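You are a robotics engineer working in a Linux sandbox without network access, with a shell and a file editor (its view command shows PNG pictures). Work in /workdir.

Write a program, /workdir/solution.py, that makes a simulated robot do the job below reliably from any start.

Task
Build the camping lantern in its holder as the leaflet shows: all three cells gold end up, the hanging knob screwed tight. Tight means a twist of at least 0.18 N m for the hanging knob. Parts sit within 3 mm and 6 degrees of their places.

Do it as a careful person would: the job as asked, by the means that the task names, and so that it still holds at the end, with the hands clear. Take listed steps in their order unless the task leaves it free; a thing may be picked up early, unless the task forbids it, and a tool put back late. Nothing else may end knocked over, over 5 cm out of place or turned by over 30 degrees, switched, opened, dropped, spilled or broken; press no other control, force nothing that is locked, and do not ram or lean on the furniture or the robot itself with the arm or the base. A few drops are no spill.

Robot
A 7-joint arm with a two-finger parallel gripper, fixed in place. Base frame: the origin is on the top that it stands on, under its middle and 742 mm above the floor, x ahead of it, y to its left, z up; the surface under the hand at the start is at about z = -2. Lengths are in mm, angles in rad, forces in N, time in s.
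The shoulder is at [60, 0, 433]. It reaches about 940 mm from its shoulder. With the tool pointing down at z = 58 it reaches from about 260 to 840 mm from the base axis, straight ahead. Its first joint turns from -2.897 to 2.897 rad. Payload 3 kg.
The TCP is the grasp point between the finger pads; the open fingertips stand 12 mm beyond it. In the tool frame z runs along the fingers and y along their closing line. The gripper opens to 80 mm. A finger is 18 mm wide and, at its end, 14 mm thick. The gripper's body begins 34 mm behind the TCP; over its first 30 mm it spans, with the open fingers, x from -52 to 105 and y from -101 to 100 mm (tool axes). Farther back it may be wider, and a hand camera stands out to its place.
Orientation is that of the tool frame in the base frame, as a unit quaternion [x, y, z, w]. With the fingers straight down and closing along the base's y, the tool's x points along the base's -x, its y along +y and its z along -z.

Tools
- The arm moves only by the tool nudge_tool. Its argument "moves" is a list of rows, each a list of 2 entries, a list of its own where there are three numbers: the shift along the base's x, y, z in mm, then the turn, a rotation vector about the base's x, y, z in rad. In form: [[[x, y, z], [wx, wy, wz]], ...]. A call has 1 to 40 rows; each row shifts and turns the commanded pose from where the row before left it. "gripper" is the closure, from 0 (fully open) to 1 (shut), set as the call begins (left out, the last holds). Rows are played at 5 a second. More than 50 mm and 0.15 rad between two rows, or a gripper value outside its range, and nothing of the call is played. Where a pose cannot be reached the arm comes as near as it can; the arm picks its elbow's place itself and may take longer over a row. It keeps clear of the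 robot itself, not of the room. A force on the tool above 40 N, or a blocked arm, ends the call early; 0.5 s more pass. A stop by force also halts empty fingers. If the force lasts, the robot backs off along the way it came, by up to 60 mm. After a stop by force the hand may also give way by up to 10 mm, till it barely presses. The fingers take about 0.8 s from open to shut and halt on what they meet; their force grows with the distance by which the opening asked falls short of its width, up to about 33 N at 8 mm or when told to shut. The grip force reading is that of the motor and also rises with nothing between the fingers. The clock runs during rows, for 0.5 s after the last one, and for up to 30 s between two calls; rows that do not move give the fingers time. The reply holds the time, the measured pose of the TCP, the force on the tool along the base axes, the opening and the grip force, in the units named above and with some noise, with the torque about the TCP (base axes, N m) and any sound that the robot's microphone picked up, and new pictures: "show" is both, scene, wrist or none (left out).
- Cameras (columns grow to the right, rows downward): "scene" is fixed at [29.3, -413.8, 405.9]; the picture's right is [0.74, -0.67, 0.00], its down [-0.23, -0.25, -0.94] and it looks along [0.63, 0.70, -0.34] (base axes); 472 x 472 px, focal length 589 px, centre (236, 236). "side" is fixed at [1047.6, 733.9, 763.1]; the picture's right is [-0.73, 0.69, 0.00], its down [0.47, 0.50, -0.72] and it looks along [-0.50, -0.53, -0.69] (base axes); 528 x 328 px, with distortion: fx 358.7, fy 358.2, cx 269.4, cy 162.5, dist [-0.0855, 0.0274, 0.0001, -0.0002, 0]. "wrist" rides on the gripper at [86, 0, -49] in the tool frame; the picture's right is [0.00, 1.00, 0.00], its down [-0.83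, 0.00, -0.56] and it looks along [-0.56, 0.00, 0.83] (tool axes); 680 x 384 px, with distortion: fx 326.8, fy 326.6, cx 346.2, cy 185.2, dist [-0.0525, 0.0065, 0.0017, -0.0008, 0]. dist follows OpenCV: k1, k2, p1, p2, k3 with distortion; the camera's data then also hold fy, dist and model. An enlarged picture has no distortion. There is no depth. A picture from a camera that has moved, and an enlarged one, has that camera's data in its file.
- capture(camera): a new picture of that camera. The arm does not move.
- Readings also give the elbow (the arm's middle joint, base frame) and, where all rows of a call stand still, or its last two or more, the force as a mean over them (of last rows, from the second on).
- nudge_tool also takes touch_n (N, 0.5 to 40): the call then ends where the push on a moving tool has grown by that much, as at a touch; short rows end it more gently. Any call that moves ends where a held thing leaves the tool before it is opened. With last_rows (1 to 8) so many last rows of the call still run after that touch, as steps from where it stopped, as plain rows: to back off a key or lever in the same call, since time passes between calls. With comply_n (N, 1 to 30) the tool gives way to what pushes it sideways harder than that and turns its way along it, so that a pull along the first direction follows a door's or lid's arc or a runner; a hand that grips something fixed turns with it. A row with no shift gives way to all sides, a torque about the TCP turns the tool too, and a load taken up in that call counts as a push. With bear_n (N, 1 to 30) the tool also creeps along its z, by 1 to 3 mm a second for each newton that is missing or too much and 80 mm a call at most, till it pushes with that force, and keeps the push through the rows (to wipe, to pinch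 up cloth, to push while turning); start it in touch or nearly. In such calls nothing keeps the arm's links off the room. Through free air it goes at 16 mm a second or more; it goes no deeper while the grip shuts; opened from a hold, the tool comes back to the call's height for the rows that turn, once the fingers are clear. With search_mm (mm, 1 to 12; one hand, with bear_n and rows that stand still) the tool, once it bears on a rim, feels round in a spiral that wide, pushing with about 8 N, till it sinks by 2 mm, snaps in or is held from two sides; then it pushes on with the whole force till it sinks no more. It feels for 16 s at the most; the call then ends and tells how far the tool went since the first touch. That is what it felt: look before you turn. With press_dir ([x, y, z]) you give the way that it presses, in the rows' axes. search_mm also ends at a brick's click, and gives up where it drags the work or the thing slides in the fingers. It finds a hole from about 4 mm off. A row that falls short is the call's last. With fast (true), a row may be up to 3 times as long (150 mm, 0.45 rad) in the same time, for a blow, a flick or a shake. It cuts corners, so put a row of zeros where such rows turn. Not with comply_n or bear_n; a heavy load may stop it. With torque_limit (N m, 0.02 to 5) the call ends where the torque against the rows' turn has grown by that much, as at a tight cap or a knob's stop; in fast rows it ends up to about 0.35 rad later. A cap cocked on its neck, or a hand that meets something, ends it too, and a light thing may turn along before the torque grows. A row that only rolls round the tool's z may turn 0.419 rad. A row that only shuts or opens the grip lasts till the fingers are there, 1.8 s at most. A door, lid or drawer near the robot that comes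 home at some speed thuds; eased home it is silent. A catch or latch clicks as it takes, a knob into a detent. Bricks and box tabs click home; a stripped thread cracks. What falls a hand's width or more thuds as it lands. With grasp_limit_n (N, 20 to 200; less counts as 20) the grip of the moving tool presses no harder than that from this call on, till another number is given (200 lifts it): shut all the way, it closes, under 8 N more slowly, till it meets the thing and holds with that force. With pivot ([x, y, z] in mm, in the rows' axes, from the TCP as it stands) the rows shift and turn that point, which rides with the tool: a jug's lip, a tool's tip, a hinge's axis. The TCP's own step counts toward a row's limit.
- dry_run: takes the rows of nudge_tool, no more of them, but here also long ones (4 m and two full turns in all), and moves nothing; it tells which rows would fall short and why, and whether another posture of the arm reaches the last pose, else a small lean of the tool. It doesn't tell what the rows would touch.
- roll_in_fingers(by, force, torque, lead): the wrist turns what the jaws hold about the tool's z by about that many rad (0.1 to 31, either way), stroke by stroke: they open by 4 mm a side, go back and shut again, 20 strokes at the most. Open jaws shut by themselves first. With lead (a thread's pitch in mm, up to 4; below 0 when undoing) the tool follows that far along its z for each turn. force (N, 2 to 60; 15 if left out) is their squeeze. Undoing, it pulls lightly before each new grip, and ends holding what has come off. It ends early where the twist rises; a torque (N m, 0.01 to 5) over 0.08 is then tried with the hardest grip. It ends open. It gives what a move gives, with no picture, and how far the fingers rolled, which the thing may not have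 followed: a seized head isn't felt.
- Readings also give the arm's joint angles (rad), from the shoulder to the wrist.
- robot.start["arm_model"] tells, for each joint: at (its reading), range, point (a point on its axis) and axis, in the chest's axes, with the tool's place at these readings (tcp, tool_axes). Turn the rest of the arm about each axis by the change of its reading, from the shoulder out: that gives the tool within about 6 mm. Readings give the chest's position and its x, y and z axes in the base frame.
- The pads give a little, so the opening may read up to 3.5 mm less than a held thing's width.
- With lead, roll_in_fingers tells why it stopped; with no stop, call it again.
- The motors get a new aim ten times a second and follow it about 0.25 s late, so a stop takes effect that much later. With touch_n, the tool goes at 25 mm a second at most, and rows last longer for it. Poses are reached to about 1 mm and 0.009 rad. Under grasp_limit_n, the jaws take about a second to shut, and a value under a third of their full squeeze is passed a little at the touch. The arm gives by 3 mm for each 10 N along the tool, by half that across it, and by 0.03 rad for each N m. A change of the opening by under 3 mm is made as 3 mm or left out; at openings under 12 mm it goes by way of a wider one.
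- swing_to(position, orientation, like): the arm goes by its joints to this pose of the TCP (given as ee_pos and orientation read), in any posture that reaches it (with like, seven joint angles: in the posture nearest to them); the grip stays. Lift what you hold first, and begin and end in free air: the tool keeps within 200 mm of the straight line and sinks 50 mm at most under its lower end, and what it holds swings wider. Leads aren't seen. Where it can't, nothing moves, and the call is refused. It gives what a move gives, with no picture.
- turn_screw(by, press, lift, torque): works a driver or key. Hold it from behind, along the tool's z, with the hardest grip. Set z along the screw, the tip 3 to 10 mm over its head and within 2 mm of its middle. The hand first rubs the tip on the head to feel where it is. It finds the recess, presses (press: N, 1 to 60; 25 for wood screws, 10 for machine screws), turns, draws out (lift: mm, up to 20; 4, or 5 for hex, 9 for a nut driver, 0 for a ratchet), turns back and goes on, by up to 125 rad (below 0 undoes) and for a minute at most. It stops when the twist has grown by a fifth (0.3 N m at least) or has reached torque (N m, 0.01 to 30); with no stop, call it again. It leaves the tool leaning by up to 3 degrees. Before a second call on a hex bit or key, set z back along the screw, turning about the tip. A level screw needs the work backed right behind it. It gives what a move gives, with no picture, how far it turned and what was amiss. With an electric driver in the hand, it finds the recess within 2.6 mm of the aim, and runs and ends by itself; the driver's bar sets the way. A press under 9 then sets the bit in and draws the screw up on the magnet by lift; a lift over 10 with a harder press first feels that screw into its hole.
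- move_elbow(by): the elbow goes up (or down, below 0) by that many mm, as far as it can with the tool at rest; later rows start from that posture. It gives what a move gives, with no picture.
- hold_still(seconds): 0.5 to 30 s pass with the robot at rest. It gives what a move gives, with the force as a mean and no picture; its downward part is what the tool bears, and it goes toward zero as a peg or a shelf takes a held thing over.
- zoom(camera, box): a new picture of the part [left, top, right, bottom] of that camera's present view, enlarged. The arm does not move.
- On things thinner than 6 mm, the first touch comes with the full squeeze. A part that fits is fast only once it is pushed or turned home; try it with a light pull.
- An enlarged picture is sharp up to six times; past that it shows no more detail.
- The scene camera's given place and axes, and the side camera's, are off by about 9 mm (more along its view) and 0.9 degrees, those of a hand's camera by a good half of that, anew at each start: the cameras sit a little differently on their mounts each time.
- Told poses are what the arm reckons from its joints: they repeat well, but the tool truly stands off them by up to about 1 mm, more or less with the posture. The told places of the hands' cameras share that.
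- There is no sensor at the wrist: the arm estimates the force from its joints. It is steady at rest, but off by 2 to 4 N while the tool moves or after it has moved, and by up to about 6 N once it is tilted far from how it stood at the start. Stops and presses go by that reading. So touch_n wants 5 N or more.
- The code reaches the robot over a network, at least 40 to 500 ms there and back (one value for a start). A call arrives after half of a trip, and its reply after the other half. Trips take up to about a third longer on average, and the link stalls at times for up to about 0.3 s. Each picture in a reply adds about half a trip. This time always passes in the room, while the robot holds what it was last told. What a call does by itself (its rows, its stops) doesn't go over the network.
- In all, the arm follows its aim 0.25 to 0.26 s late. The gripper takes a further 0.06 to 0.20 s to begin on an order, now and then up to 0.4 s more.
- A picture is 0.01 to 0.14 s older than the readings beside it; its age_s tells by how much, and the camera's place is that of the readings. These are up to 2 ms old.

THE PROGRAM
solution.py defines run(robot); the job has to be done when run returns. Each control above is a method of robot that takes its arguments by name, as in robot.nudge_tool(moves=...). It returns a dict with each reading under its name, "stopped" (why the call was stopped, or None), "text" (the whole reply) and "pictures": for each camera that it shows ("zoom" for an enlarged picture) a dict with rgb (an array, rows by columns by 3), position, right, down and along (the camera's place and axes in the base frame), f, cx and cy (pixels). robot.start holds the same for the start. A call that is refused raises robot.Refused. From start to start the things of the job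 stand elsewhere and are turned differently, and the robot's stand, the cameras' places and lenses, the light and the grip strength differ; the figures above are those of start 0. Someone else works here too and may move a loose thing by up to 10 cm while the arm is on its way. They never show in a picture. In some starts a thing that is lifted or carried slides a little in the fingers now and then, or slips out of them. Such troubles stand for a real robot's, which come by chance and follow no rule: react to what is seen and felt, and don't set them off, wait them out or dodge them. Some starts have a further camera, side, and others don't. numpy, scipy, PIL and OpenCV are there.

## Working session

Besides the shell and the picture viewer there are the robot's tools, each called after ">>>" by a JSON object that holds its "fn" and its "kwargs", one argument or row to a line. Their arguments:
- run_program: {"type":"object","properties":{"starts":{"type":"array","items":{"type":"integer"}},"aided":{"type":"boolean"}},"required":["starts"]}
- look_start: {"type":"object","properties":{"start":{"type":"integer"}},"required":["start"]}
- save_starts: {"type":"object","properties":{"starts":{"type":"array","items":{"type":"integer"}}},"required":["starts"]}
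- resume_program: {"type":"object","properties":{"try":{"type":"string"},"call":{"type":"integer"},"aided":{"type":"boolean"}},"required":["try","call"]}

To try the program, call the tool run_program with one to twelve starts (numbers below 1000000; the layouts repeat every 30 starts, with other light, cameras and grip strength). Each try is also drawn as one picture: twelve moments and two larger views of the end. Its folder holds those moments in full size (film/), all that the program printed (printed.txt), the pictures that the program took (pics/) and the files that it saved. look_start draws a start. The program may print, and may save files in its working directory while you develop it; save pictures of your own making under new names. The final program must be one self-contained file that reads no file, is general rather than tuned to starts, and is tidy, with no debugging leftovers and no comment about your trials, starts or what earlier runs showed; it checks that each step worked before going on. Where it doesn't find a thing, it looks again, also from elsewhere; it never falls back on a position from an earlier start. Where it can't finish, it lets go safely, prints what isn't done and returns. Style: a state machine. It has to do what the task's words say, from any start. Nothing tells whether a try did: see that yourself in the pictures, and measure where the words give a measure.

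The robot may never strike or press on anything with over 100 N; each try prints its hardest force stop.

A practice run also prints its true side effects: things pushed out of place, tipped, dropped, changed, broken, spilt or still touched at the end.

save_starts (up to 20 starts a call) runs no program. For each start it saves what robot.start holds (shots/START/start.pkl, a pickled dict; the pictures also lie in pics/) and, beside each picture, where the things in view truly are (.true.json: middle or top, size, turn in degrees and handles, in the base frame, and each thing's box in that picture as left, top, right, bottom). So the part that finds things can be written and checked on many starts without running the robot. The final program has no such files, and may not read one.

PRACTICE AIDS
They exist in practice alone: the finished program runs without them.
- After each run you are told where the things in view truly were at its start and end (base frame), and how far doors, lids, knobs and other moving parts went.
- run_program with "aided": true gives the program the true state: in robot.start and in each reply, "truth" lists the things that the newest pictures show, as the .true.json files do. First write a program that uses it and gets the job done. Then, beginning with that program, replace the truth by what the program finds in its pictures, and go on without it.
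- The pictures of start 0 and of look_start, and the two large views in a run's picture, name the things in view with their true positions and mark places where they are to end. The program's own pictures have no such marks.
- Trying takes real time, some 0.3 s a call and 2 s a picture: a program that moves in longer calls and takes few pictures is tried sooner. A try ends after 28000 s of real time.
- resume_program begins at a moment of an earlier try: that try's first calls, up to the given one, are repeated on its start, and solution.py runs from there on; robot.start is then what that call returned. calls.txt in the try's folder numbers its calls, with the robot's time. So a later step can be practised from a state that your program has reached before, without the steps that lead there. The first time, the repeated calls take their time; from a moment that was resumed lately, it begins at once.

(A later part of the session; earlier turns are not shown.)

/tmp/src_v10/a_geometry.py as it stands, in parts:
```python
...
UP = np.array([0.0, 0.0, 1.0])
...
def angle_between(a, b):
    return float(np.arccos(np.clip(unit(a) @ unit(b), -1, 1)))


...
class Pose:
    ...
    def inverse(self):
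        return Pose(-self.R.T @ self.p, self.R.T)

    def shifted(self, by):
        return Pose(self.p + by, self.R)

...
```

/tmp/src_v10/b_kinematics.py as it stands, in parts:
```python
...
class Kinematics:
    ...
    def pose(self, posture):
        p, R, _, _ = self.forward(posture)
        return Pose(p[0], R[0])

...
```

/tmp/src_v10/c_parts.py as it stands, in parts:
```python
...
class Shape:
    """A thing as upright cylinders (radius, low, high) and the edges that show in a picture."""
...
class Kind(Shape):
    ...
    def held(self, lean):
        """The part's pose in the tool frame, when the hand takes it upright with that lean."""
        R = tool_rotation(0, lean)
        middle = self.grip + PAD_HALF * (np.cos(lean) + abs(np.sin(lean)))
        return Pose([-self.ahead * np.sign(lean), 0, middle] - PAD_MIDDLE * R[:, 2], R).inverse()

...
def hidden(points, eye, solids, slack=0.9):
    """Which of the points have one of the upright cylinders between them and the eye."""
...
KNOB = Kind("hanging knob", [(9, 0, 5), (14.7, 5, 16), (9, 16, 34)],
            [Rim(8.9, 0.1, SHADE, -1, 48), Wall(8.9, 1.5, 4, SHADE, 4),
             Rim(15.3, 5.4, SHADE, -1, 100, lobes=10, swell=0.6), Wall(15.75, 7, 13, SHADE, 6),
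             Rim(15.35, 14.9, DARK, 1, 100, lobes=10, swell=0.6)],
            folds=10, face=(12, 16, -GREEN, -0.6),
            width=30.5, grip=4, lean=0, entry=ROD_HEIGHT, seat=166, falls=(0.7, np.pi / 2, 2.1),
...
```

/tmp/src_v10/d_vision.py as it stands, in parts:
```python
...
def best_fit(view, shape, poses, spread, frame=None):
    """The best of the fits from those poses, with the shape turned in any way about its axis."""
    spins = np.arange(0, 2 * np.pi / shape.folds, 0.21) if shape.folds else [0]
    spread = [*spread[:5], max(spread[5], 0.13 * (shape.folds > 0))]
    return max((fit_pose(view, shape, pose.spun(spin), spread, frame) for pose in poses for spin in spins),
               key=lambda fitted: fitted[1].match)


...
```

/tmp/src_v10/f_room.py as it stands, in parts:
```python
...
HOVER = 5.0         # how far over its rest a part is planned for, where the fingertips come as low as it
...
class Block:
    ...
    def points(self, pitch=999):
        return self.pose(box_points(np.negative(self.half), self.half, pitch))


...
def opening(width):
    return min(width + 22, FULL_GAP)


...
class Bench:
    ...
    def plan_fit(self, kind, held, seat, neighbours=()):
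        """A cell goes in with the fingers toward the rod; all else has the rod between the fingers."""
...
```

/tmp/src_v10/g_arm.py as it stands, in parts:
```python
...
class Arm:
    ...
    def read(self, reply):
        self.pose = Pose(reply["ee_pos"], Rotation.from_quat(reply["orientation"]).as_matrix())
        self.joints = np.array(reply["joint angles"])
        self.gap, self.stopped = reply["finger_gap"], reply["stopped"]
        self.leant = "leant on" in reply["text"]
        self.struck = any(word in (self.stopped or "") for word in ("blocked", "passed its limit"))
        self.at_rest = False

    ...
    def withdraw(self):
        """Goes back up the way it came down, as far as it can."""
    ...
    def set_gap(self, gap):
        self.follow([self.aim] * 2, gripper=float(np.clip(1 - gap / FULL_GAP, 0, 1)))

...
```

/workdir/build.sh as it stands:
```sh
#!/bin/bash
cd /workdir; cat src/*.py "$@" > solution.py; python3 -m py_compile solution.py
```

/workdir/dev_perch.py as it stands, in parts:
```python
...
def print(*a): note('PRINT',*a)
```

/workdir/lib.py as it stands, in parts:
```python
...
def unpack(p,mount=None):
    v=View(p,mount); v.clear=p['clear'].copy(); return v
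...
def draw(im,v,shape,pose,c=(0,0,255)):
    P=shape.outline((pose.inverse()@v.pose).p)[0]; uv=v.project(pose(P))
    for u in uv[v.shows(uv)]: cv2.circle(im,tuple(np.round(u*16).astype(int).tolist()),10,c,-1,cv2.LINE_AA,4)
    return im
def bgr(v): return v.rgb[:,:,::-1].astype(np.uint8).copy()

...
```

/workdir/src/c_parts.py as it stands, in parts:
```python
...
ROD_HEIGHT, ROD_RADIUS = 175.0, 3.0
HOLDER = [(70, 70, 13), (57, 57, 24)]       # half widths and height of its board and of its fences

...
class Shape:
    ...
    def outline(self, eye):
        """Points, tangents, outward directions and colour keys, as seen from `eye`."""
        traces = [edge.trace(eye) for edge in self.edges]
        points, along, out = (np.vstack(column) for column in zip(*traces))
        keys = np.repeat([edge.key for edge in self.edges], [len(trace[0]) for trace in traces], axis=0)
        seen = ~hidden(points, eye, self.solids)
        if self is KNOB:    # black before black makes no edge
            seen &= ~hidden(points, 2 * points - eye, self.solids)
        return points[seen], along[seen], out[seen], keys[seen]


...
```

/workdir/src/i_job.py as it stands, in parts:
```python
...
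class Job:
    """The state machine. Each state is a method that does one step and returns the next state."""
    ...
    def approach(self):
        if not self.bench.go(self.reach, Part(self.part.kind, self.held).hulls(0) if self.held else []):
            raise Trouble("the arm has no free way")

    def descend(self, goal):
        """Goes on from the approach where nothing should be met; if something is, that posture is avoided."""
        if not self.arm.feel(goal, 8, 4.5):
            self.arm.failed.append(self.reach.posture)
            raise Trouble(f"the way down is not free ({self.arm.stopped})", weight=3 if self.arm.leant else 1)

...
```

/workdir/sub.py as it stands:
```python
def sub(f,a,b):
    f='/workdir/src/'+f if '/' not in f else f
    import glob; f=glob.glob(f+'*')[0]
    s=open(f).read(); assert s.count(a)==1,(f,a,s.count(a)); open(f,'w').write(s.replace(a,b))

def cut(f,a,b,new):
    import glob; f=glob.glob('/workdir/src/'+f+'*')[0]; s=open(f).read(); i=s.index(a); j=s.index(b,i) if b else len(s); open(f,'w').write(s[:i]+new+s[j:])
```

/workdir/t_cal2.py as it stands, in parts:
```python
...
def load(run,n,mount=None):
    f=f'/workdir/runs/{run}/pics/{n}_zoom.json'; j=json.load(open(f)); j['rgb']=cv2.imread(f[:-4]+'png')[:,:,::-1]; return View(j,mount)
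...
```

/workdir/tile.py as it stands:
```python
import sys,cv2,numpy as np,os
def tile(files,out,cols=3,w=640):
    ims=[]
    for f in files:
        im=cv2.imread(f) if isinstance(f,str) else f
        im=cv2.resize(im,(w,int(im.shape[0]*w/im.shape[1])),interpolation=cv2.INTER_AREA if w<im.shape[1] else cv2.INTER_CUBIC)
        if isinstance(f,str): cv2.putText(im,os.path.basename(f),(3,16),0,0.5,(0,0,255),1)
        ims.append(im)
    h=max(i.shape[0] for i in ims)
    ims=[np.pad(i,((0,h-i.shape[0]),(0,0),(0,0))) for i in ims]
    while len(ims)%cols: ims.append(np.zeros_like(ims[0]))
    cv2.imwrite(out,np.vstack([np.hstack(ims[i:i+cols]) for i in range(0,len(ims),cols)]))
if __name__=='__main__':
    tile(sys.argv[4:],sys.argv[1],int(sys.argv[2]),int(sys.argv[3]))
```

```bash
cd /workdir && cat > t_kheld.py <<'EOF'
exec(open('lib.py').read())
if not os.path.exists('/tmp/kheld.pkl'):
    C=[]
    for f in sorted(glob.glob('runs/0[2-5]*/data.pkl')):
        if int(f[5:8]) not in (23,24,32,33,36,37,38,46,47,53): continue
        try: D=pickle.load(open(f,'rb'))['shown']
        except Exception: continue
        K=[d for d in D if d['name']=='hanging knob']
        for i,d in enumerate(K):
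            T=Pose(*d['tool']); h=T.inverse()@Pose(*d['prior'])
            if np.linalg.norm(h.p)<25:
                if angle_between(Pose(*d['prior']).axis,UP)<0.05 and i+1<len(K):
                    for e in K[i:i+2]: C.append((f[5:-9],e['n'],e['view'],e['tool'],(h.p,h.R)))
                break
    pickle.dump(C,open('/tmp/kheld.pkl','wb'))
C=pickle.load(open('/tmp/kheld.pkl','rb')); print(len(C))
old=Shape.outline
def variant(r):
    def outline(self,eye):
        P,A,O,K=old(self,eye)
        s=~((P[:,2]<4.5)&hidden(P,eye,[(r,4.4,16)])) if r else np.ones(len(P),bool)
        return P[s],A[s],O[s],K[s]
    Shape.outline=outline
for r in map(float,sys.argv[1:]):
    variant(r); R=[]
    for name,n,v,T,h in C:
        v=unpack(v); T=Pose(*T); h=Pose(*h)
        p,f=best_fit(v,KNOB,[T@h],[1.5,3,1,0,0,0],T)
        q,g=best_fit(v,KNOB,[T@h],[6,3,6,0.03,0.14,0],T) if f.match<0.92 else (p,f)
        d=(T.inverse()@p).p-h.p; e=(T.inverse()@q).p-h.p
        R.append((f.match,g.match,f.seen,*d))
        if g.match>max(f.match+0.08,0.75) or f.match<0.7: print('  ',name,n,round(f.match,2),round(g.match,2),d,e)
    R=np.array(R); print(r,'steady',np.percentile(R[:,0],[1,5,25,50,90]),'seen',np.percentile(R[:,2],[1,50]),'d',R[:,3:].mean(0),R[:,3:].std(0),flush=True)
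EOF
timeout 560 python3 t_kheld.py > /tmp/o0; (timeout 500 python3 t_kheld.py 0 17.2 > /tmp/o1 &  timeout 500 python3 t_kheld.py 16.7 > /tmp/o2; wait); tail -30 /tmp/o1; tail -15 /tmp/o2
```

```text
140
   023_start38 270 0.68 0.75 [-0.52  0.29 -0.1 ] [ 2.85  0.21 -1.94]
   023_start44 263 0.34 0.74 [ 0.35 -0.67  0.25] [10.37 -1.14 -4.91]
   024_start45 346 0.64 0.75 [-0.08  1.6   0.5 ] [-7.02  0.42  7.68]
   024_start45 347 0.63 0.74 [-0.09  1.63  0.49] [-6.58  1.06  7.02]
   024_start52 335 0.68 0.67 [-0.31  0.33 -0.47] [ 4.31 -0.57 -3.25]
   032_start71 336 0.71 0.79 [ 0.23 -0.18 -0.07] [ 1.67  0.33 -0.69]
   037_start105 325 0.57 0.66 [-0.34  0.43  0.75] [ 1.59  0.78 -0.09]
   053_start132 319 0.64 0.66 [ 0.31  0.3  -0.4 ] [ 0.48  0.17 -0.61]
   053_start132 323 0.66 0.68 [-0.28  0.3   0.11] [ 0.65  0.67 -0.77]
0.0 steady [0.59 0.68 0.78 0.82 0.89] seen [0.48 0.6 ] d [ 0.28 -0.07 -0.18] [0.52 1.05 0.42]
   023_start44 263 0.45 0.73 [ 0.29 -0.66  0.28] [ 8.1  -1.28 -3.69]
   023_start50 269 0.78 0.87 [-0.26 -0.3   0.21] [-0.31 -0.18 -0.03]
   024_start45 346 0.65 0.82 [0.02 1.64 0.42] [-6.51  0.86  6.89]
   024_start45 347 0.65 0.78 [-0.06  0.65  0.46] [-6.65  1.08  7.05]
   037_start105 325 0.63 0.8 [-0.3   0.37  0.67] [ 1.57  0.79 -0.09]
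   047_start129 355 0.82 0.96 [ 0.38 -0.75  0.35] [ 0.8  -1.33 -0.26]
   053_start132 323 0.75 0.84 [-0.32  0.3   0.15] [-0.33  0.59 -0.37]
17.2 steady [0.64 0.79 0.89 0.94 1.  ] seen [0.39 0.54] d [ 0.26 -0.08 -0.18] [0.51 1.04 0.41]
140
   023_start44 263 0.45 0.73 [ 0.29 -0.66  0.28] [ 8.1  -1.28 -3.69]
   024_start45 346 0.65 0.8 [0.02 1.64 0.42] [-7.46  0.52  8.11]
   024_start45 347 0.65 0.77 [-0.06  0.65  0.46] [-6.59  1.1   6.99]
   037_start105 325 0.63 0.8 [-0.3   0.37  0.67] [ 1.57  0.79 -0.09]
   047_start129 355 0.82 0.96 [ 0.38 -0.75  0.35] [ 0.8  -1.33 -0.26]
   053_start132 323 0.75 0.84 [-0.32  0.3   0.15] [-0.33  0.59 -0.37]
16.7 steady [0.64 0.81 0.89 0.94 1.  ] seen [0.42 0.54] d [ 0.25 -0.08 -0.17] [0.52 1.05 0.43]
```

```bash
cd /workdir && python3 - <<'EOF'
from sub import sub
sub('c_','''        if self is KNOB:    # black before black makes no edge
            seen &= ~hidden(points, 2 * points - eye, self.solids)
''','''        if self is KNOB:    # black before black makes no edge, and the lobes hide most of the boss under them
            seen &= ~hidden(points, 2 * points - eye, self.solids)
            seen &= ~hidden(points, eye, [KNOB_LOBES]) | (points[:, 2] > KNOB_LOBES[1])
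''')
sub('c_','''HOLDER = [(70, 70, 13)''','''KNOB_LOBES = (16.7, 4.4, 16)                # a cylinder round them: radius, low, high
HOLDER = [(70, 70, 13)''')
exec(open('lib.py').read())
C=pickle.load(open('/tmp/kheld.pkl','rb')); F=[]
for name,n,v,T,h in C:
    if (name,n) in [('023_start44',263),('024_start45',346),('037_start105',325),('053_start132',323)]:
        v=unpack(v); T=Pose(*T); h=Pose(*h)
        p,f=best_fit(v,KNOB,[T@h],[1.5,3,1,0,0,0],T); q,g=best_fit(v,KNOB,[T@h],[6,3,6,0.03,0.14,0],T)
        F.append(f'/tmp/k_{name}.png'); cv2.imwrite(F[-1],draw(draw(bgr(v),v,KNOB,p),v,KNOB,q,(0,255,0)))
os.system('python3 tile.py /tmp/t.png 2 600 '+' '.join(F))
EOF
grep -A14 "see 346" runs/024_start45/log.txt | grep -E "see|SETD" | cut -c1-170;  grep -E "see 3[3-9][0-9] hang" runs/024_start45/log.txt | cut -c1-150; grep -E "see 2[5-7][0-9] hang|DOWN hang" runs/023_start44/log.txt | cut -c1-150
```

```text
  see 346 hanging knob [356.31 580.15  99.84] d(fwd,left,up) [ 8.2   0.82 -3.15] tilt [ 0.27 -0.91] m0.77 w0.56 s0.66
  see 347 hanging knob [356.09 579.86  99.52] d(fwd,left,up) [ 0.34  0.14 -0.1 ] tilt [ 0.27 -1.1 ] m0.72 w0.53 s0.68
SETDOWN hanging knob [391.54 419.61  19.81] 0.17
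  see 349 hanging knob [382.53 415.84 108.66] d(fwd,left,up) [ 0.03 -0.16 -0.08] tilt [-0.11 -0.15] m0.77 w0.47 s0.70
  see 341 hanging knob [362.3  584.17  -7.44] d(fwd,left,up) [ 1.34  0.51 -0.59] tilt [0. 0.] m0.81 w0.33 s1.00
  see 346 hanging knob [356.31 580.15  99.84] d(fwd,left,up) [ 8.2   0.82 -3.15] tilt [ 0.27 -0.91] m0.77 w0.56 s0.66
  see 347 hanging knob [356.09 579.86  99.52] d(fwd,left,up) [ 0.34  0.14 -0.1 ] tilt [ 0.27 -1.1 ] m0.72 w0.53 s0.68
  see 349 hanging knob [382.53 415.84 108.66] d(fwd,left,up) [ 0.03 -0.16 -0.08] tilt [-0.11 -0.15] m0.77 w0.47 s0.70
  see 361 hanging knob [390.59 420.25  -7.82] d(fwd,left,up) [ 0.42  0.23 -0.97] tilt [0. 0.] m0.98 w0.95 s1.00
  see 366 hanging knob [389.71 419.69 102.51] d(fwd,left,up) [-0.19  0.93 -0.21] tilt [-0.04 -0.1 ] m0.83 w1.00 s0.60
  see 369 hanging knob [241.92 557.15 197.63] d(fwd,left,up) [ 0.04  0.   -0.09] tilt [0.04 0.17] m0.83 w1.00 s0.61
  see 375 hanging knob [240.88 557.9  164.02] d(fwd,left,up) [ 0.56 -0.36  4.86] tilt [0. 0.] m0.97 w0.94 s1.00
  see 384 hanging knob [240.72 557.9  157.81] d(fwd,left,up) [ 0.67  0.11 -1.34] tilt [0. 0.] m0.93 w0.91 s1.00
  see 259 hanging knob [ 62.37 526.96  -9.14] d(fwd,left,up) [-0.99 -0.42 -0.66] tilt [0. 0.] m0.92 w0.93 s1.00
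  see 263 hanging knob [ 62.88 526.72  -8.24] d(fwd,left,up) [-0.33 -0.66 -0.26] tilt [-0.03 -0.16] m0.34 w0.23 s0.59
  see 267 hanging knob [336.9  493.66 196.79] d(fwd,left,up) [-0.23 -0.55 -0.39] tilt [ 0.13 -0.18] m0.82 w1.00 s0.60
  DOWN hanging knob [0.02 0.3  8.31]
  see 274 hanging knob [337.94 493.42 162.87] d(fwd,left,up) [ 0.28 -0.43  5.35] tilt [0. 0.] m0.95 w0.94 s1.00
```

View /tmp/t.png

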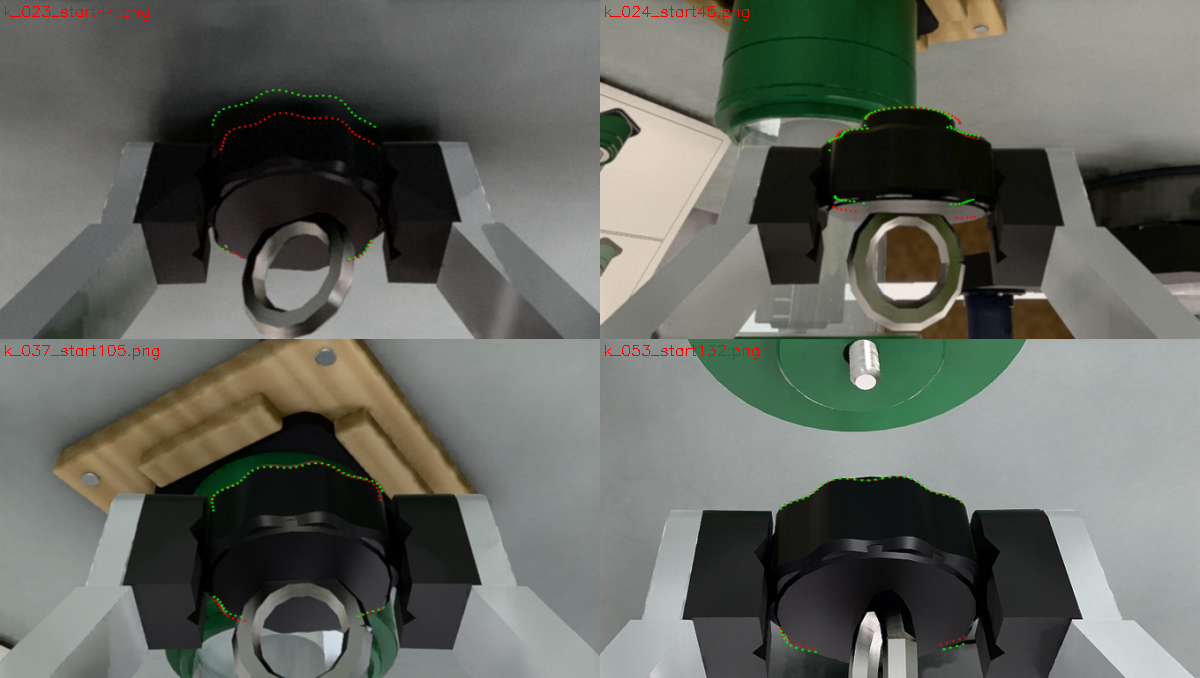

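```bash
cd /workdir && grep -n "KNOB_LOBES" src/*; grep -n "placed" src/i_job.py | wc -l
grep -E "#37[0-3] " runs/053_start151/log.txt | cut -c1-200
cat > solution.py <<'EOF'
def show(r):
    print(r["time"], r["ee_pos"], "j7", r["joint angles"][6], "tq", r["torque"], "gap", r["finger_gap"], "grip", r["grasp_force"], r.get("fingers rolled"), r.get("strokes"), r["stopped"])
def run(robot):
    Z = [[0, 0, 0], [0, 0, 0]]
    show(robot.start)
    show(robot.nudge_tool(moves=[Z] * 6, gripper=1.0))
    for _ in range(12):
        show(robot.nudge_tool(moves=[[[0, 0, 0], [0, 0, -0.04]], Z]))
    show(robot.nudge_tool(moves=[Z] * 3, gripper=0.35))
    show(robot.nudge_tool(moves=[[[0, 0, 0], [0, 0, 0.24]]] * 2))
    for force, torque in ((20, 0.36), (20, 0.25), (40, 0.36), (60, 0.36), (40, 0.25)):
        print(force, torque)
        show(robot.roll_in_fingers(by=3, force=force, lead=1.0, torque=torque))
EOF
```

```text
src/c_parts.py:17:KNOB_LOBES = (16.7, 4.4, 16)                # a cylinder round them: radius, low, high
src/c_parts.py:105:            seen &= ~hidden(points, eye, [KNOB_LOBES]) | (points[:, 2] > KNOB_LOBES[1])
6
   #370 nudge 2 {'gripper': 0.34375} t867 [528.5 135.7 234.4] F [-0.5 -1.7  0. ] g 52.7   
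   #371 swing 0  t870 [528.  135.9 218.3] F [-0.7 -1.5 -0.5] g 52.7  dq0.01 
   #372 nudge 9 {'touch_n': 8} t872 [528.1 135.8 179.1] F [ 0.2 -0.7 -0.2] g 52.7   
   #373 roll_ 0 {'by': 25, 'force': 20, 'lead': 1.0, 'torque': 0.36} t933 [528.1 135.8 177.5] F [-0.6 -1.3 -0.1] g 47.4 [ 0.8   0.36 -0.46  2.42  0.39  0.43  2.07]  fingers rolled: 13.614 | strokes: 5
```

>>> {"fn": "resume_program", "kwargs": {
  "try": "053_start151",
  "call": 372,
  "aided": true
}}

```text
start 151: the program ran to its end; ended at 974 s after 20 calls; force stops 0; side effects: none; picture: runs/054_start151/film.png
truly, at the start (base frame, mm): large cell middle [632.0, 253.0, 23.0], turned -58.0 degrees; large cell middle [622.0, 53.0, 23.0], turned -33.0 degrees; large cell middle [675.0, 43.0, 23.0], turned -165.0 degrees; lamp deck middle [820.0, 171.0, 44.0], turned 81.0 degrees; diffuser tube middle [552.0, 48.0, 32.0], turned -33.0 degrees; lantern globe middle [495.0, 266.0, 33.0], turned -128.0 degrees; lantern hood middle [230.0, 268.0, 8.0], turned -18.0 degrees; hanging knob middle [382.0, 235.0, 15.0], turned -47.0 degrees; lantern base middle [529.0, 135.0, 92.0], turned 179.0 degrees; lantern leaflet middle [467.0, -156.0, 131.0], turned 169.0 degrees
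truly, at the end (base frame, mm): large cell middle [547.0, 124.0, 43.0], turned -57.0 degrees; large cell middle [529.0, 156.0, 43.0], turned 49.0 degrees; large cell middle [510.0, 124.0, 43.0], turned 81.0 degrees; lamp deck middle [529.0, 135.0, 98.0], turned 81.0 degrees; diffuser tube middle [530.0, 135.0, 108.0], turned -19.0 degrees; lantern globe middle [529.0, 134.0, 109.0], turned -143.0 degrees; lantern hood middle [529.0, 135.0, 154.0], turned -63.0 degrees; hanging knob middle [529.0, 135.0, 181.0], turned -106.0 degrees; lantern base middle [529.0, 135.0, 92.0], turned 179.0 degrees; lantern leaflet middle [467.0, -156.0, 131.0], turned 169.0 degrees
872.3 [528.3, 135.9, 179.0] j7 1.323 tq [0.25, -0.02, 0.08] gap 52.7 grip 0.0 None None None
874.8 [528.5, 135.9, 179.2] j7 1.323 tq [0.23, 0.01, 0.08] gap 30.4 grip 28.8 None None None
876.2 [528.5, 136.0, 179.1] j7 1.349 tq [0.15, -0.01, 0.43] gap 30.4 grip 28.9 None None None
877.5 [528.4, 136.1, 179.1] j7 1.388 tq [0.19, -0.07, 0.43] gap 30.4 grip 29.0 None None None
878.8 [528.3, 136.4, 179.1] j7 1.424 tq [0.31, 0.0, 0.33] gap 30.4 grip 29.2 None None None
880.0 [528.4, 136.2, 179.1] j7 1.461 tq [0.4, -0.04, 0.24] gap 30.3 grip 28.9 None None None
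881.4 [528.4, 136.1, 179.1] j7 1.496 tq [0.27, 0.01, 0.25] gap 30.1 grip 29.1 None None None
882.7 [528.4, 136.3, 179.1] j7 1.536 tq [0.2, 0.11, 0.13] gap 29.9 grip 29.4 None None None
884.1 [528.3, 136.4, 179.1] j7 1.569 tq [0.18, 0.11, 0.2] gap 29.8 grip 29.0 None None None
885.4 [528.0, 136.1, 179.0] j7 1.599 tq [0.25, -0.1, 0.39] gap 29.8 grip 29.1 None None None
886.7 [528.0, 136.1, 179.0] j7 1.634 tq [0.3, -0.03, 0.45] gap 29.8 grip 28.1 None None None
888.0 [528.0, 136.2, 179.0] j7 1.67 tq [0.41, -0.1, 0.47] gap 29.8 grip 28.8 None None None
889.3 [528.1, 136.1, 179.0] j7 1.707 tq [0.33, 0.26, 0.45] gap 29.8 grip 29.2 None None None
890.6 [528.1, 136.1, 179.0] j7 1.74 tq [0.34, 0.1, 0.57] gap 29.8 grip 29.0 None None None
892.3 [528.0, 136.1, 178.9] j7 1.751 tq [0.27, 0.15, 0.09] gap 51.7 grip 0.1 None None None
893.6 [528.6, 135.7, 179.5] j7 1.314 tq [0.17, -0.03, 0.08] gap 51.7 grip 0.1 None None None
20 0.36
912.8 [528.2, 135.9, 179.1] j7 2.0 tq [0.23, -0.1, 0.17] gap 47.3 grip 0.0 3.002 2 None
20 0.25
932.9 [528.2, 136.0, 179.0] j7 0.25 tq [0.1, -0.12, 0.16] gap 47.1 grip 0.0 0.017 2 the twist at the wrist rose to the torque asked for
40 0.36
945.6 [528.1, 135.9, 178.4] j7 0.264 tq [0.19, -0.08, 0.14] gap 46.1 grip 0.1 0.017 2 the twist at the wrist rose to the torque asked for
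60 0.36
960.7 [528.0, 135.9, 178.1] j7 0.689 tq [0.15, -0.2, 0.16] gap 46.8 grip 0.2 0.489 2 the twist at the wrist rose to the torque asked for
40 0.25
973.5 [527.9, 135.9, 177.9] j7 0.764 tq [0.22, -0.09, 0.41] gap 45.7 grip 0.1 0.035 2 the twist at the wrist rose to the torque asked for
```

```bash
cd /workdir && cp /tmp/final_v4.py solution.py; grep -h "roll_" runs/0[01]*/log.txt | grep -oE "\{'by[^}]*\}" | sort | uniq -c
```

```text
     15 {'by': 25, 'force': 20, 'lead': 1.0, 'torque': 0.36}
      3 {'by': 25, 'force': 20, 'torque': 0.3, 'lead': 1.0}
      3 {'by': 25, 'force': 20, 'torque': 0.33, 'lead': 1.0}
```

```bash
cd /workdir && python3 - <<'EOF'
from sub import sub
sub('i_','TIGHT = 0.36 ','TIGHT = 0.33 ')
sub('i_','''THREAD_LEAD = 1.0
''','''THREAD_LEAD = 1.0
FIRM = 40.0             # a squeeze under which the pads do not ride over the knob's lobes
''')
sub('i_','by=-7, force=30,','by=-7, force=FIRM,')
sub('i_','by=25, force=20,','by=25, force=FIRM,')
EOF
cat > dev_x.py <<'EOF'
_sc=Job.stand_clear
def stand_clear(self):
    arm=self.arm
    self.reach=self.bench.plan_fit(KNOB,KNOB.held(0),self.part.pose.p)
    arm.set_gap(opening(KNOB.width)); self.approach(); self.descend(self.reach.pose.shifted(-HOVER*UP))
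    Z=[[0,0,0],[0,0,0]]
    def yaw():
        T=self.robot.capture(camera='wrist')['truth']; T=T['things'] if isinstance(T,dict) else T
        return [(t['name'][-4:],t['yaw']) for t in T if t['name'] in('hanging knob','lantern base')]
    y0=yaw(); t0=self.robot.hold_still(seconds=1)['torque'][2]
    self.robot.nudge_tool(moves=[Z]*6,gripper=1.0); Q=[]
    for k in range(8):
        Q.append(round(self.robot.nudge_tool(moves=[[[0,0,0],[0,0,-0.02]],Z,Z])['torque'][2]-t0,2))
        if Q[-1]>0.22: break
    arm.read(self.robot.nudge_tool(moves=[Z]*3,gripper=0.35)); arm.aim=arm.pose
    builtins.print('PROBE',Q,y0,yaw())
    arm.withdraw()
    return _sc(self)
Job.stand_clear=stand_clear
EOF
./build.sh dev.py dev_x.py && echo ok
```

```text
ok
```

>>> {"fn": "run_program", "kwargs": {
  "starts": [151,132,145,38,105,128],
  "aided": true
}}

```text
start 151: the program ran to its end; ended at 803 s after 360 calls; force stops 0; side effects: none; picture: runs/055_start151/film.png
truly, at the start (base frame, mm): large cell middle [632.0, 253.0, 23.0], turned -58.0 degrees; large cell middle [622.0, 53.0, 23.0], turned -33.0 degrees; large cell middle [675.0, 43.0, 23.0], turned -165.0 degrees; lamp deck middle [820.0, 171.0, 44.0], turned 81.0 degrees; diffuser tube middle [552.0, 48.0, 32.0], turned -33.0 degrees; lantern globe middle [495.0, 266.0, 33.0], turned -128.0 degrees; lantern hood middle [230.0, 268.0, 8.0], turned -18.0 degrees; hanging knob middle [382.0, 235.0, 15.0], turned -47.0 degrees; lantern base middle [529.0, 135.0, 92.0], turned 179.0 degrees; lantern leaflet middle [467.0, -156.0, 131.0], turned 169.0 degrees
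truly, at the end (base frame, mm): large cell middle [547.0, 124.0, 43.0], turned -89.0 degrees; large cell middle [529.0, 156.0, 43.0], turned 47.0 degrees; large cell middle [510.0, 125.0, 43.0], turned 80.0 degrees; lamp deck middle [528.0, 135.0, 98.0], turned 80.0 degrees; diffuser tube middle [528.0, 135.0, 108.0], turned -34.0 degrees; lantern globe middle [529.0, 135.0, 109.0], turned -145.0 degrees; lantern hood middle [529.0, 135.0, 154.0], turned -70.0 degrees; hanging knob middle [529.0, 135.0, 181.0], turned -98.0 degrees; lantern base middle [529.0, 135.0, 92.0], turned 178.0 degrees; lantern leaflet middle [467.0, -156.0, 131.0], turned 169.0 degrees
PROBE [0.07, 0.06, 0.1, 0.18, 0.21, 0.19, 0.3] [('knob', -96.0), ('base', -180.0)] [('knob', -98.0), ('base', 178.0)]
The lantern is built.

start 132: the program ran to its end; ended at 546 s after 321 calls; force stops 0; side effects: none; picture: runs/055_start132/film.png
truly, at the start (base frame, mm): large cell middle [442.0, 27.0, 25.0], turned -162.0 degrees; large cell middle [394.0, 274.0, 25.0], turned -31.0 degrees; large cell middle [417.0, 127.0, 25.0], turned -21.0 degrees; lamp deck middle [318.0, 274.0, 45.0], turned 91.0 degrees; diffuser tube middle [811.0, -69.0, 33.0], turned 112.0 degrees; lantern globe middle [684.0, 245.0, 35.0], turned -92.0 degrees; lantern hood middle [866.0, 141.0, 10.0], turned -34.0 degrees; hanging knob middle [815.0, 20.0, 17.0], turned -29.0 degrees; lantern base middle [570.0, 130.0, 93.0], turned -4.0 degrees; lantern leaflet middle [666.0, 422.0, 133.0], turned -7.0 degrees
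truly, at the end (base frame, mm): large cell middle [553.0, 142.0, 45.0], turned 33.0 degrees; large cell middle [569.0, 109.0, 45.0], turned -80.0 degrees; large cell middle [588.0, 140.0, 45.0], turned 72.0 degrees; lamp deck middle [570.0, 130.0, 99.0], turned 60.0 degrees; diffuser tube middle [570.0, 130.0, 109.0], turned 127.0 degrees; lantern globe middle [570.0, 130.0, 111.0], turned -107.0 degrees; lantern hood middle [929.0, 101.0, 10.0], turned -34.0 degrees; hanging knob middle [815.0, 20.0, 17.0], turned -29.0 degrees; lantern base middle [570.0, 130.0, 93.0], turned -4.0 degrees; lantern leaflet middle [666.0, 422.0, 133.0], turned -7.0 degrees
grip: the hood is no longer where it was
inspect: the hand cannot get at the hood
inspect: the hand cannot get at the hood
inspect: the hand cannot get at the hood
inspect: the hand cannot get at the hood
Not done: hood, hanging knob

start 145: the program ran to its end; ended at 1011 s after 481 calls; force stops 0; side effects: none; picture: runs/055_start145/film.png
truly, at the start (base frame, mm): large cell middle [446.0, 494.0, 19.0], turned -27.0 degrees; large cell middle [92.0, 361.0, 19.0], turned 54.0 degrees; large cell middle [169.0, 288.0, 19.0], turned 170.0 degrees; lamp deck middle [220.0, 547.0, 40.0], turned -64.0 degrees; diffuser tube middle [246.0, 652.0, 28.0], turned 46.0 degrees; lantern globe middle [442.0, 328.0, 29.0], turned -149.0 degrees; lantern hood middle [456.0, 673.0, 4.0], turned -58.0 degrees; hanging knob middle [468.0, 409.0, 11.0], turned 135.0 degrees
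truly, at the end (base frame, mm): large cell middle [218.0, 392.0, 39.0], turned -159.0 degrees; large cell middle [244.0, 419.0, 39.0], turned 29.0 degrees; large cell middle [255.0, 385.0, 39.0], turned 121.0 degrees; lamp deck middle [239.0, 399.0, 94.0], turned -78.0 degrees; diffuser tube middle [239.0, 399.0, 104.0], turned 30.0 degrees; lantern globe middle [239.0, 399.0, 105.0], turned -119.0 degrees; lantern hood middle [239.0, 398.0, 150.0], turned -148.0 degrees; hanging knob middle [239.0, 399.0, 177.0], turned 116.0 degrees; lantern base middle [239.0, 399.0, 88.0], turned 47.0 degrees
grip: the cell is no longer where it was
grip: the way up ended early (stopped in row 7: the held thing left the tool; the commanded pose is now the measured one)
PROBE [0.15, 0.14, 0.25] [('knob', 118.0), ('base', 49.0)] [('knob', 116.0), ('base', 47.0)]
The lantern is built.

start 38: the program ran to its end; ended at 389 s after 259 calls; force stops 0; side effects: none; picture: runs/055_start38/film.png
truly, at the start (base frame, mm): large cell middle [251.0, 625.0, 18.0], turned 18.0 degrees; large cell middle [512.0, 550.0, 18.0], turned 131.0 degrees; large cell middle [470.0, 403.0, 18.0], turned -174.0 degrees; lamp deck middle [305.0, 742.0, 38.0], turned 150.0 degrees; diffuser tube middle [195.0, 611.0, 26.0], turned -144.0 degrees; lantern globe middle [354.0, 318.0, 28.0], turned -154.0 degrees; lantern hood middle [209.0, 372.0, 3.0], turned -66.0 degrees; hanging knob middle [173.0, 538.0, 10.0], turned -70.0 degrees; lantern base middle [328.0, 463.0, 86.0], turned -142.0 degrees
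truly, at the end (base frame, mm): large cell middle [405.0, 301.0, 6.0], turned -92.0 degrees; large cell middle [320.0, 444.0, 38.0], turned 56.0 degrees; large cell middle [314.0, 479.0, 38.0], turned -136.0 degrees; lamp deck middle [305.0, 742.0, 38.0], turned 150.0 degrees; diffuser tube middle [195.0, 611.0, 26.0], turned -144.0 degrees; lantern globe middle [353.0, 317.0, 28.0], turned -155.0 degrees; lantern hood middle [209.0, 372.0, 3.0], turned -66.0 degrees; hanging knob middle [173.0, 538.0, 10.0], turned -70.0 degrees; lantern leaflet middle [614.0, 280.0, 126.0], turned -152.0 degrees; lantern base middle [328.0, 463.0, 86.0], turned -141.0 degrees
insert: the way down is not free (stopped in row 4: the held thing left the tool; the commanded pose is now the measured one)
verify: the cell is not in its place
inspect: the hand cannot get at the cell
inspect: the hand cannot get at the cell
inspect: the hand cannot get at the cell
inspect: the hand cannot get at the cell
Not done: cell, lamp deck, diffuser tube, globe, hood, hanging knob

start 105: the program ran to its end; ended at 874 s after 400 calls; force stops 0; side effects: none; picture: runs/055_start105/film.png
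truly, at the start (base frame, mm): large cell middle [457.0, 568.0, 20.0], turned -19.0 degrees; large cell middle [21.0, 304.0, 20.0], turned -74.0 degrees; large cell middle [93.0, 519.0, 20.0], turned -31.0 degrees; lamp deck middle [-5.0, 425.0, 41.0], turned -61.0 degrees; diffuser tube middle [361.0, 466.0, 29.0], turned 146.0 degrees; lantern globe middle [187.0, 411.0, 30.0], turned -110.0 degrees; lantern hood middle [346.0, 715.0, 5.0], turned 42.0 degrees; hanging knob middle [363.0, 586.0, 12.0], turned -69.0 degrees; lantern leaflet middle [3.0, 752.0, 128.0], turned 55.0 degrees; lantern base middle [241.0, 558.0, 89.0], turned 49.0 degrees
truly, at the end (base frame, mm): large cell middle [220.0, 551.0, 40.0], turned -138.0 degrees; large cell middle [245.0, 578.0, 40.0], turned -132.0 degrees; large cell middle [256.0, 544.0, 40.0], turned -136.0 degrees; lamp deck middle [240.0, 557.0, 95.0], turned -94.0 degrees; diffuser tube middle [240.0, 557.0, 105.0], turned 159.0 degrees; lantern globe middle [241.0, 557.0, 106.0], turned -111.0 degrees; lantern hood middle [241.0, 558.0, 151.0], turned 40.0 degrees; hanging knob middle [241.0, 558.0, 178.0], turned -117.0 degrees; lantern base middle [241.0, 558.0, 89.0], turned 48.0 degrees; lantern leaflet middle [3.0, 752.0, 128.0], turned 55.0 degrees
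grip: the cell is no longer where it was
PROBE [0.17, 0.12, 0.28] [('knob', -114.0), ('base', 50.0)] [('knob', -117.0), ('base', 48.0)]
The lantern is built.

start 128: the program ran to its end; ended at 779 s after 350 calls; force stops 0; side effects: none; picture: runs/055_start128/film.png
truly, at the start (base frame, mm): large cell middle [251.0, 625.0, 23.0], turned 18.0 degrees; large cell middle [512.0, 550.0, 23.0], turned 131.0 degrees; large cell middle [470.0, 403.0, 23.0], turned -174.0 degrees; lamp deck middle [305.0, 742.0, 44.0], turned 150.0 degrees; diffuser tube middle [195.0, 611.0, 32.0], turned -144.0 degrees; lantern globe middle [354.0, 318.0, 33.0], turned -154.0 degrees; lantern hood middle [209.0, 372.0, 8.0], turned -66.0 degrees; hanging knob middle [173.0, 538.0, 15.0], turned -70.0 degrees; lantern leaflet middle [614.0, 280.0, 131.0], turned -152.0 degrees; lantern base middle [328.0, 463.0, 92.0], turned -142.0 degrees
truly, at the end (base frame, mm): large cell middle [348.0, 465.0, 43.0], turned 40.0 degrees; large cell middle [320.0, 443.0, 43.0], turned 54.0 degrees; large cell middle [315.0, 479.0, 43.0], turned -136.0 degrees; lamp deck middle [328.0, 463.0, 98.0], turned 134.0 degrees; diffuser tube middle [329.0, 462.0, 108.0], turned -166.0 degrees; lantern globe middle [329.0, 462.0, 109.0], turned -139.0 degrees; lantern hood middle [328.0, 462.0, 154.0], turned -79.0 degrees; hanging knob middle [328.0, 463.0, 181.0], turned -123.0 degrees; lantern base middle [328.0, 463.0, 92.0], turned -143.0 degrees
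PROBE [0.19, 0.37] [('knob', -121.0), ('base', -141.0)] [('knob', -123.0), ('base', -143.0)]
The lantern is built.
```

```bash
cd /workdir && cp /tmp/final_v4.py solution.py; for s in 38 132; do echo == $s; grep -E "LEAFLET|FOUND|GONE|CHOOSE|GRIP|TROUBLE" runs/055_start$s/log.txt | tail -n +10 | cut -c1-170 | tail -16; grep LEAFLET runs/055_start$s/log.txt; done; sed -n 30,50p lib.py; sed -n 40,125p src/b_*; grep -n "^HOOD" -A6 src/c_*
```

```text
== 38
CHOOSE cell [(2.1, 0)] 1.99 0
GRIP cell [251.12 624.61  -6.96] [2.88 0.7 ] 2.01 [ 1.04  0.83  0.09  1.62  0.75  1.01 -2.29]
TROUBLE the way down is not free (stopped in row 4: the held thing left the tool; the commanded pose is now the measured one)
TROUBLE the cell is not in its place
FOUND cell [380.46 301.21   6.04] 1.57
CHOOSE cell [(inf, 0)] 5.09 0
TROUBLE the hand cannot get at the cell
FOUND cell [380.44 301.92   6.04] 1.57
CHOOSE cell [(inf, 0)] 5.07 0
TROUBLE the hand cannot get at the cell
FOUND cell [380.56 301.85   6.04] 1.57
CHOOSE cell [(inf, 0)] 5.07 0
TROUBLE the hand cannot get at the cell
FOUND cell [380.43 301.71   6.04] 1.57
CHOOSE cell [(inf, 0)] 5.07 0
TROUBLE the hand cannot get at the cell
LEAFLET [612.39 281.05  -7.29]
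== 132
GRIP globe [683.94 244.65   0.88] [1.57 0.  ] 0.14 [ 0.38  0.7  -0.01  1.72  0.01  0.72 -1.2 ]
CHOOSE hood [(5.7, 0)] 1.96 0
GRIP hood [865.57 139.95   0.88] [0.52 0.45] 5.79 [ 0.1   1.12  0.09  1.22  0.24  0.39 -0.6 ]
TROUBLE the hood is no longer where it was
FOUND hood [928.74 100.57   0.88] 0.0
CHOOSE hood [(inf, 0)] 1.97 0
TROUBLE the hand cannot get at the hood
FOUND hood [928.7  100.59   0.88] 0.0
CHOOSE hood [(inf, 0)] 1.98 0
TROUBLE the hand cannot get at the hood
FOUND hood [928.89 100.69   0.88] 0.0
CHOOSE hood [(inf, 0)] 1.98 0
TROUBLE the hand cannot get at the hood
FOUND hood [928.8  100.65   0.88] 0.0
CHOOSE hood [(inf, 0)] 1.98 0
TROUBLE the hand cannot get at the hood
LEAFLET [667.45 419.98   0.96]
    for t in T:
        if parts and t['name'] in NAMES: B.loose.append(Part(NAMES[t['name']],Pose([*t['centre'][:2],z])))
        if 'leaflet' in t['name']: B.leaflet=Pose([*t['centre'][:2],z],turn(UP*np.radians(t['yaw'])))
    return B
def run_views(run,wide=True):
    D=pickle.load(open(f'/workdir/runs/{run}/data.pkl','rb')); mount=Pose(*D['mount']); out=[]
    for f in sorted(glob.glob(f'/workdir/runs/{run}/pics/*_zoom.json')):
        j=json.load(open(f)); im=cv2.imread(f[:-4]+'png')[:,:,::-1]
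        if wide and j['f']/im.shape[1]>0.6: continue
        j['rgb']=im; v=View(j,mount); v.name=os.path.basename(f)[:3]; out.append(v)
    return D,out
            shift = points[-1] - R @ point
        return R @ self.tool.p + shift, R @ self.tool.R, np.stack(points, 1), np.stack(axes, 1)

    def solve(self, poses, near, easing=0, facing_counts=True):
        """Postures for the poses, from `near` on, and their strain (infinite where there is none).

        For `easing` steps the elbow gives way toward less strain.
        """
        p, R = np.array([pose.p for pose in poses]), np.array([pose.R for pose in poses])
        q = np.clip(np.atleast_2d(near), self.low, self.high)
        for step in range(easing + 20):
            at, facing, points, axes = self.forward(q)
            twist = Rotation.from_matrix(R @ facing.transpose(0, 2, 1)).as_rotvec()
            error = np.hstack([(p - at) / 300, facing_counts * twist])
            Jt = np.concatenate([np.cross(axes, at[:, None] - points) / 300, facing_counts * axes], axis=2)
            ease = np.clip(-0.15 * self.strain(q)[1], -0.1, 0.1) * (step < easing)
            change = np.zeros_like(q)
            for _ in range(2):      # the second time without the joints that have come to an end
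                Jt = Jt * ~((q <= self.low) & (change < 0) | (q >= self.high) & (change > 0))[..., None]
                J = Jt.transpose(0, 2, 1)
                rest = error[..., None] - J @ ease[..., None]
                change = ease + (Jt @ np.linalg.solve(J @ Jt + 1e-3 * np.eye(6), rest))[..., 0]
            change /= np.maximum(1, np.abs(change).max(axis=1, keepdims=True) / 0.3)
            q = np.clip(q + change, self.low, self.high)
        return q, np.where(np.linalg.norm(error, axis=1) < 0.002, self.strain(q)[0], np.inf)

    def raised(self, posture, points, floor):
        """A posture near the given one that has these points of the tool no lower than the floor."""
        pose = self.pose(posture)
        lift = floor - pose(points)[:, 2].min()
        if lift < 10:
            return posture
        wrist = self.forward(posture)[2][0, 5] - self.shoulder + lift * UP
        cramped = np.sqrt(max(LEAST_REACH ** 2 - wrist[2] ** 2, 0)) - np.hypot(*wrist[:2])
        pose = pose.shifted(lift * UP + max(cramped, 0) * heading(bearing(wrist)))
        q, strain = self.solve([pose], posture)
        if strain[0] == np.inf or np.abs(q - posture).max() > 0.9:
            q, _ = self.solve([pose], posture, facing_counts=False)
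        return q[0]

    def pose(self, posture):
        p, R, _, _ = self.forward(posture)
        return Pose(p[0], R[0])

    def postures(self, poses, count=24):
        """That many tries at a posture for each pose, pose by pose, and their strain."""
        seeds = np.random.default_rng(0).uniform(self.low, self.high, (count, 7))
        seeds[:, [1, 3, 5]] = 0.7, 1.9, 0.8
        return self.solve([pose for pose in poses for _ in seeds], np.tile(seeds, (len(poses), 1)), easing=50)

    def strain(self, q):
        """How awkward postures are, and the slope of that: a swung elbow, joints near their ends."""
        weight = np.array([0, 0, 1.0, 0, 0.15, 0, 0])
        low = self.low + [0.4, 0.4, 0.4, 0.8, 0.35, 0.6, 0.4]
        high = self.high - [0.2, 0.3, 0.4, 0.25, 0.35, 0.4, 0.4]
        beyond = q - np.clip(q, low, high)
        return (weight * q ** 2 + 5 * beyond ** 2).sum(axis=1), 2 * (weight * q + 5 * beyond)


180:HOOD = Kind("hood", [(42, 0, 3), (27, 0, 6), (17.3, 0, 20.1)],
181-            [Rim(41.8, 0.1, GREEN, -1, 120), Rim(41.9, 3, GREEN, 1, 120), Rim(3.7, 20.1, SHADE, 0, 32)],
182-            folds=0, face=(24, 5, GREEN, 0.6),
183-            width=34.4, grip=9, lean=0, entry=ROD_HEIGHT, seat=146, falls=())
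184-KNOB = Kind("hanging knob", [(9, 0, 5), (14.7, 5, 16), (9, 16, 34)],
185-            [Rim(8.9, 0.1, SHADE, -1, 48), Wall(8.9, 1.5, 4, SHADE, 4),
186-             Rim(15.3, 5.4, SHADE, -1, 100, lobes=10, swell=0.6), Wall(15.75, 7, 13, SHADE, 6),
```

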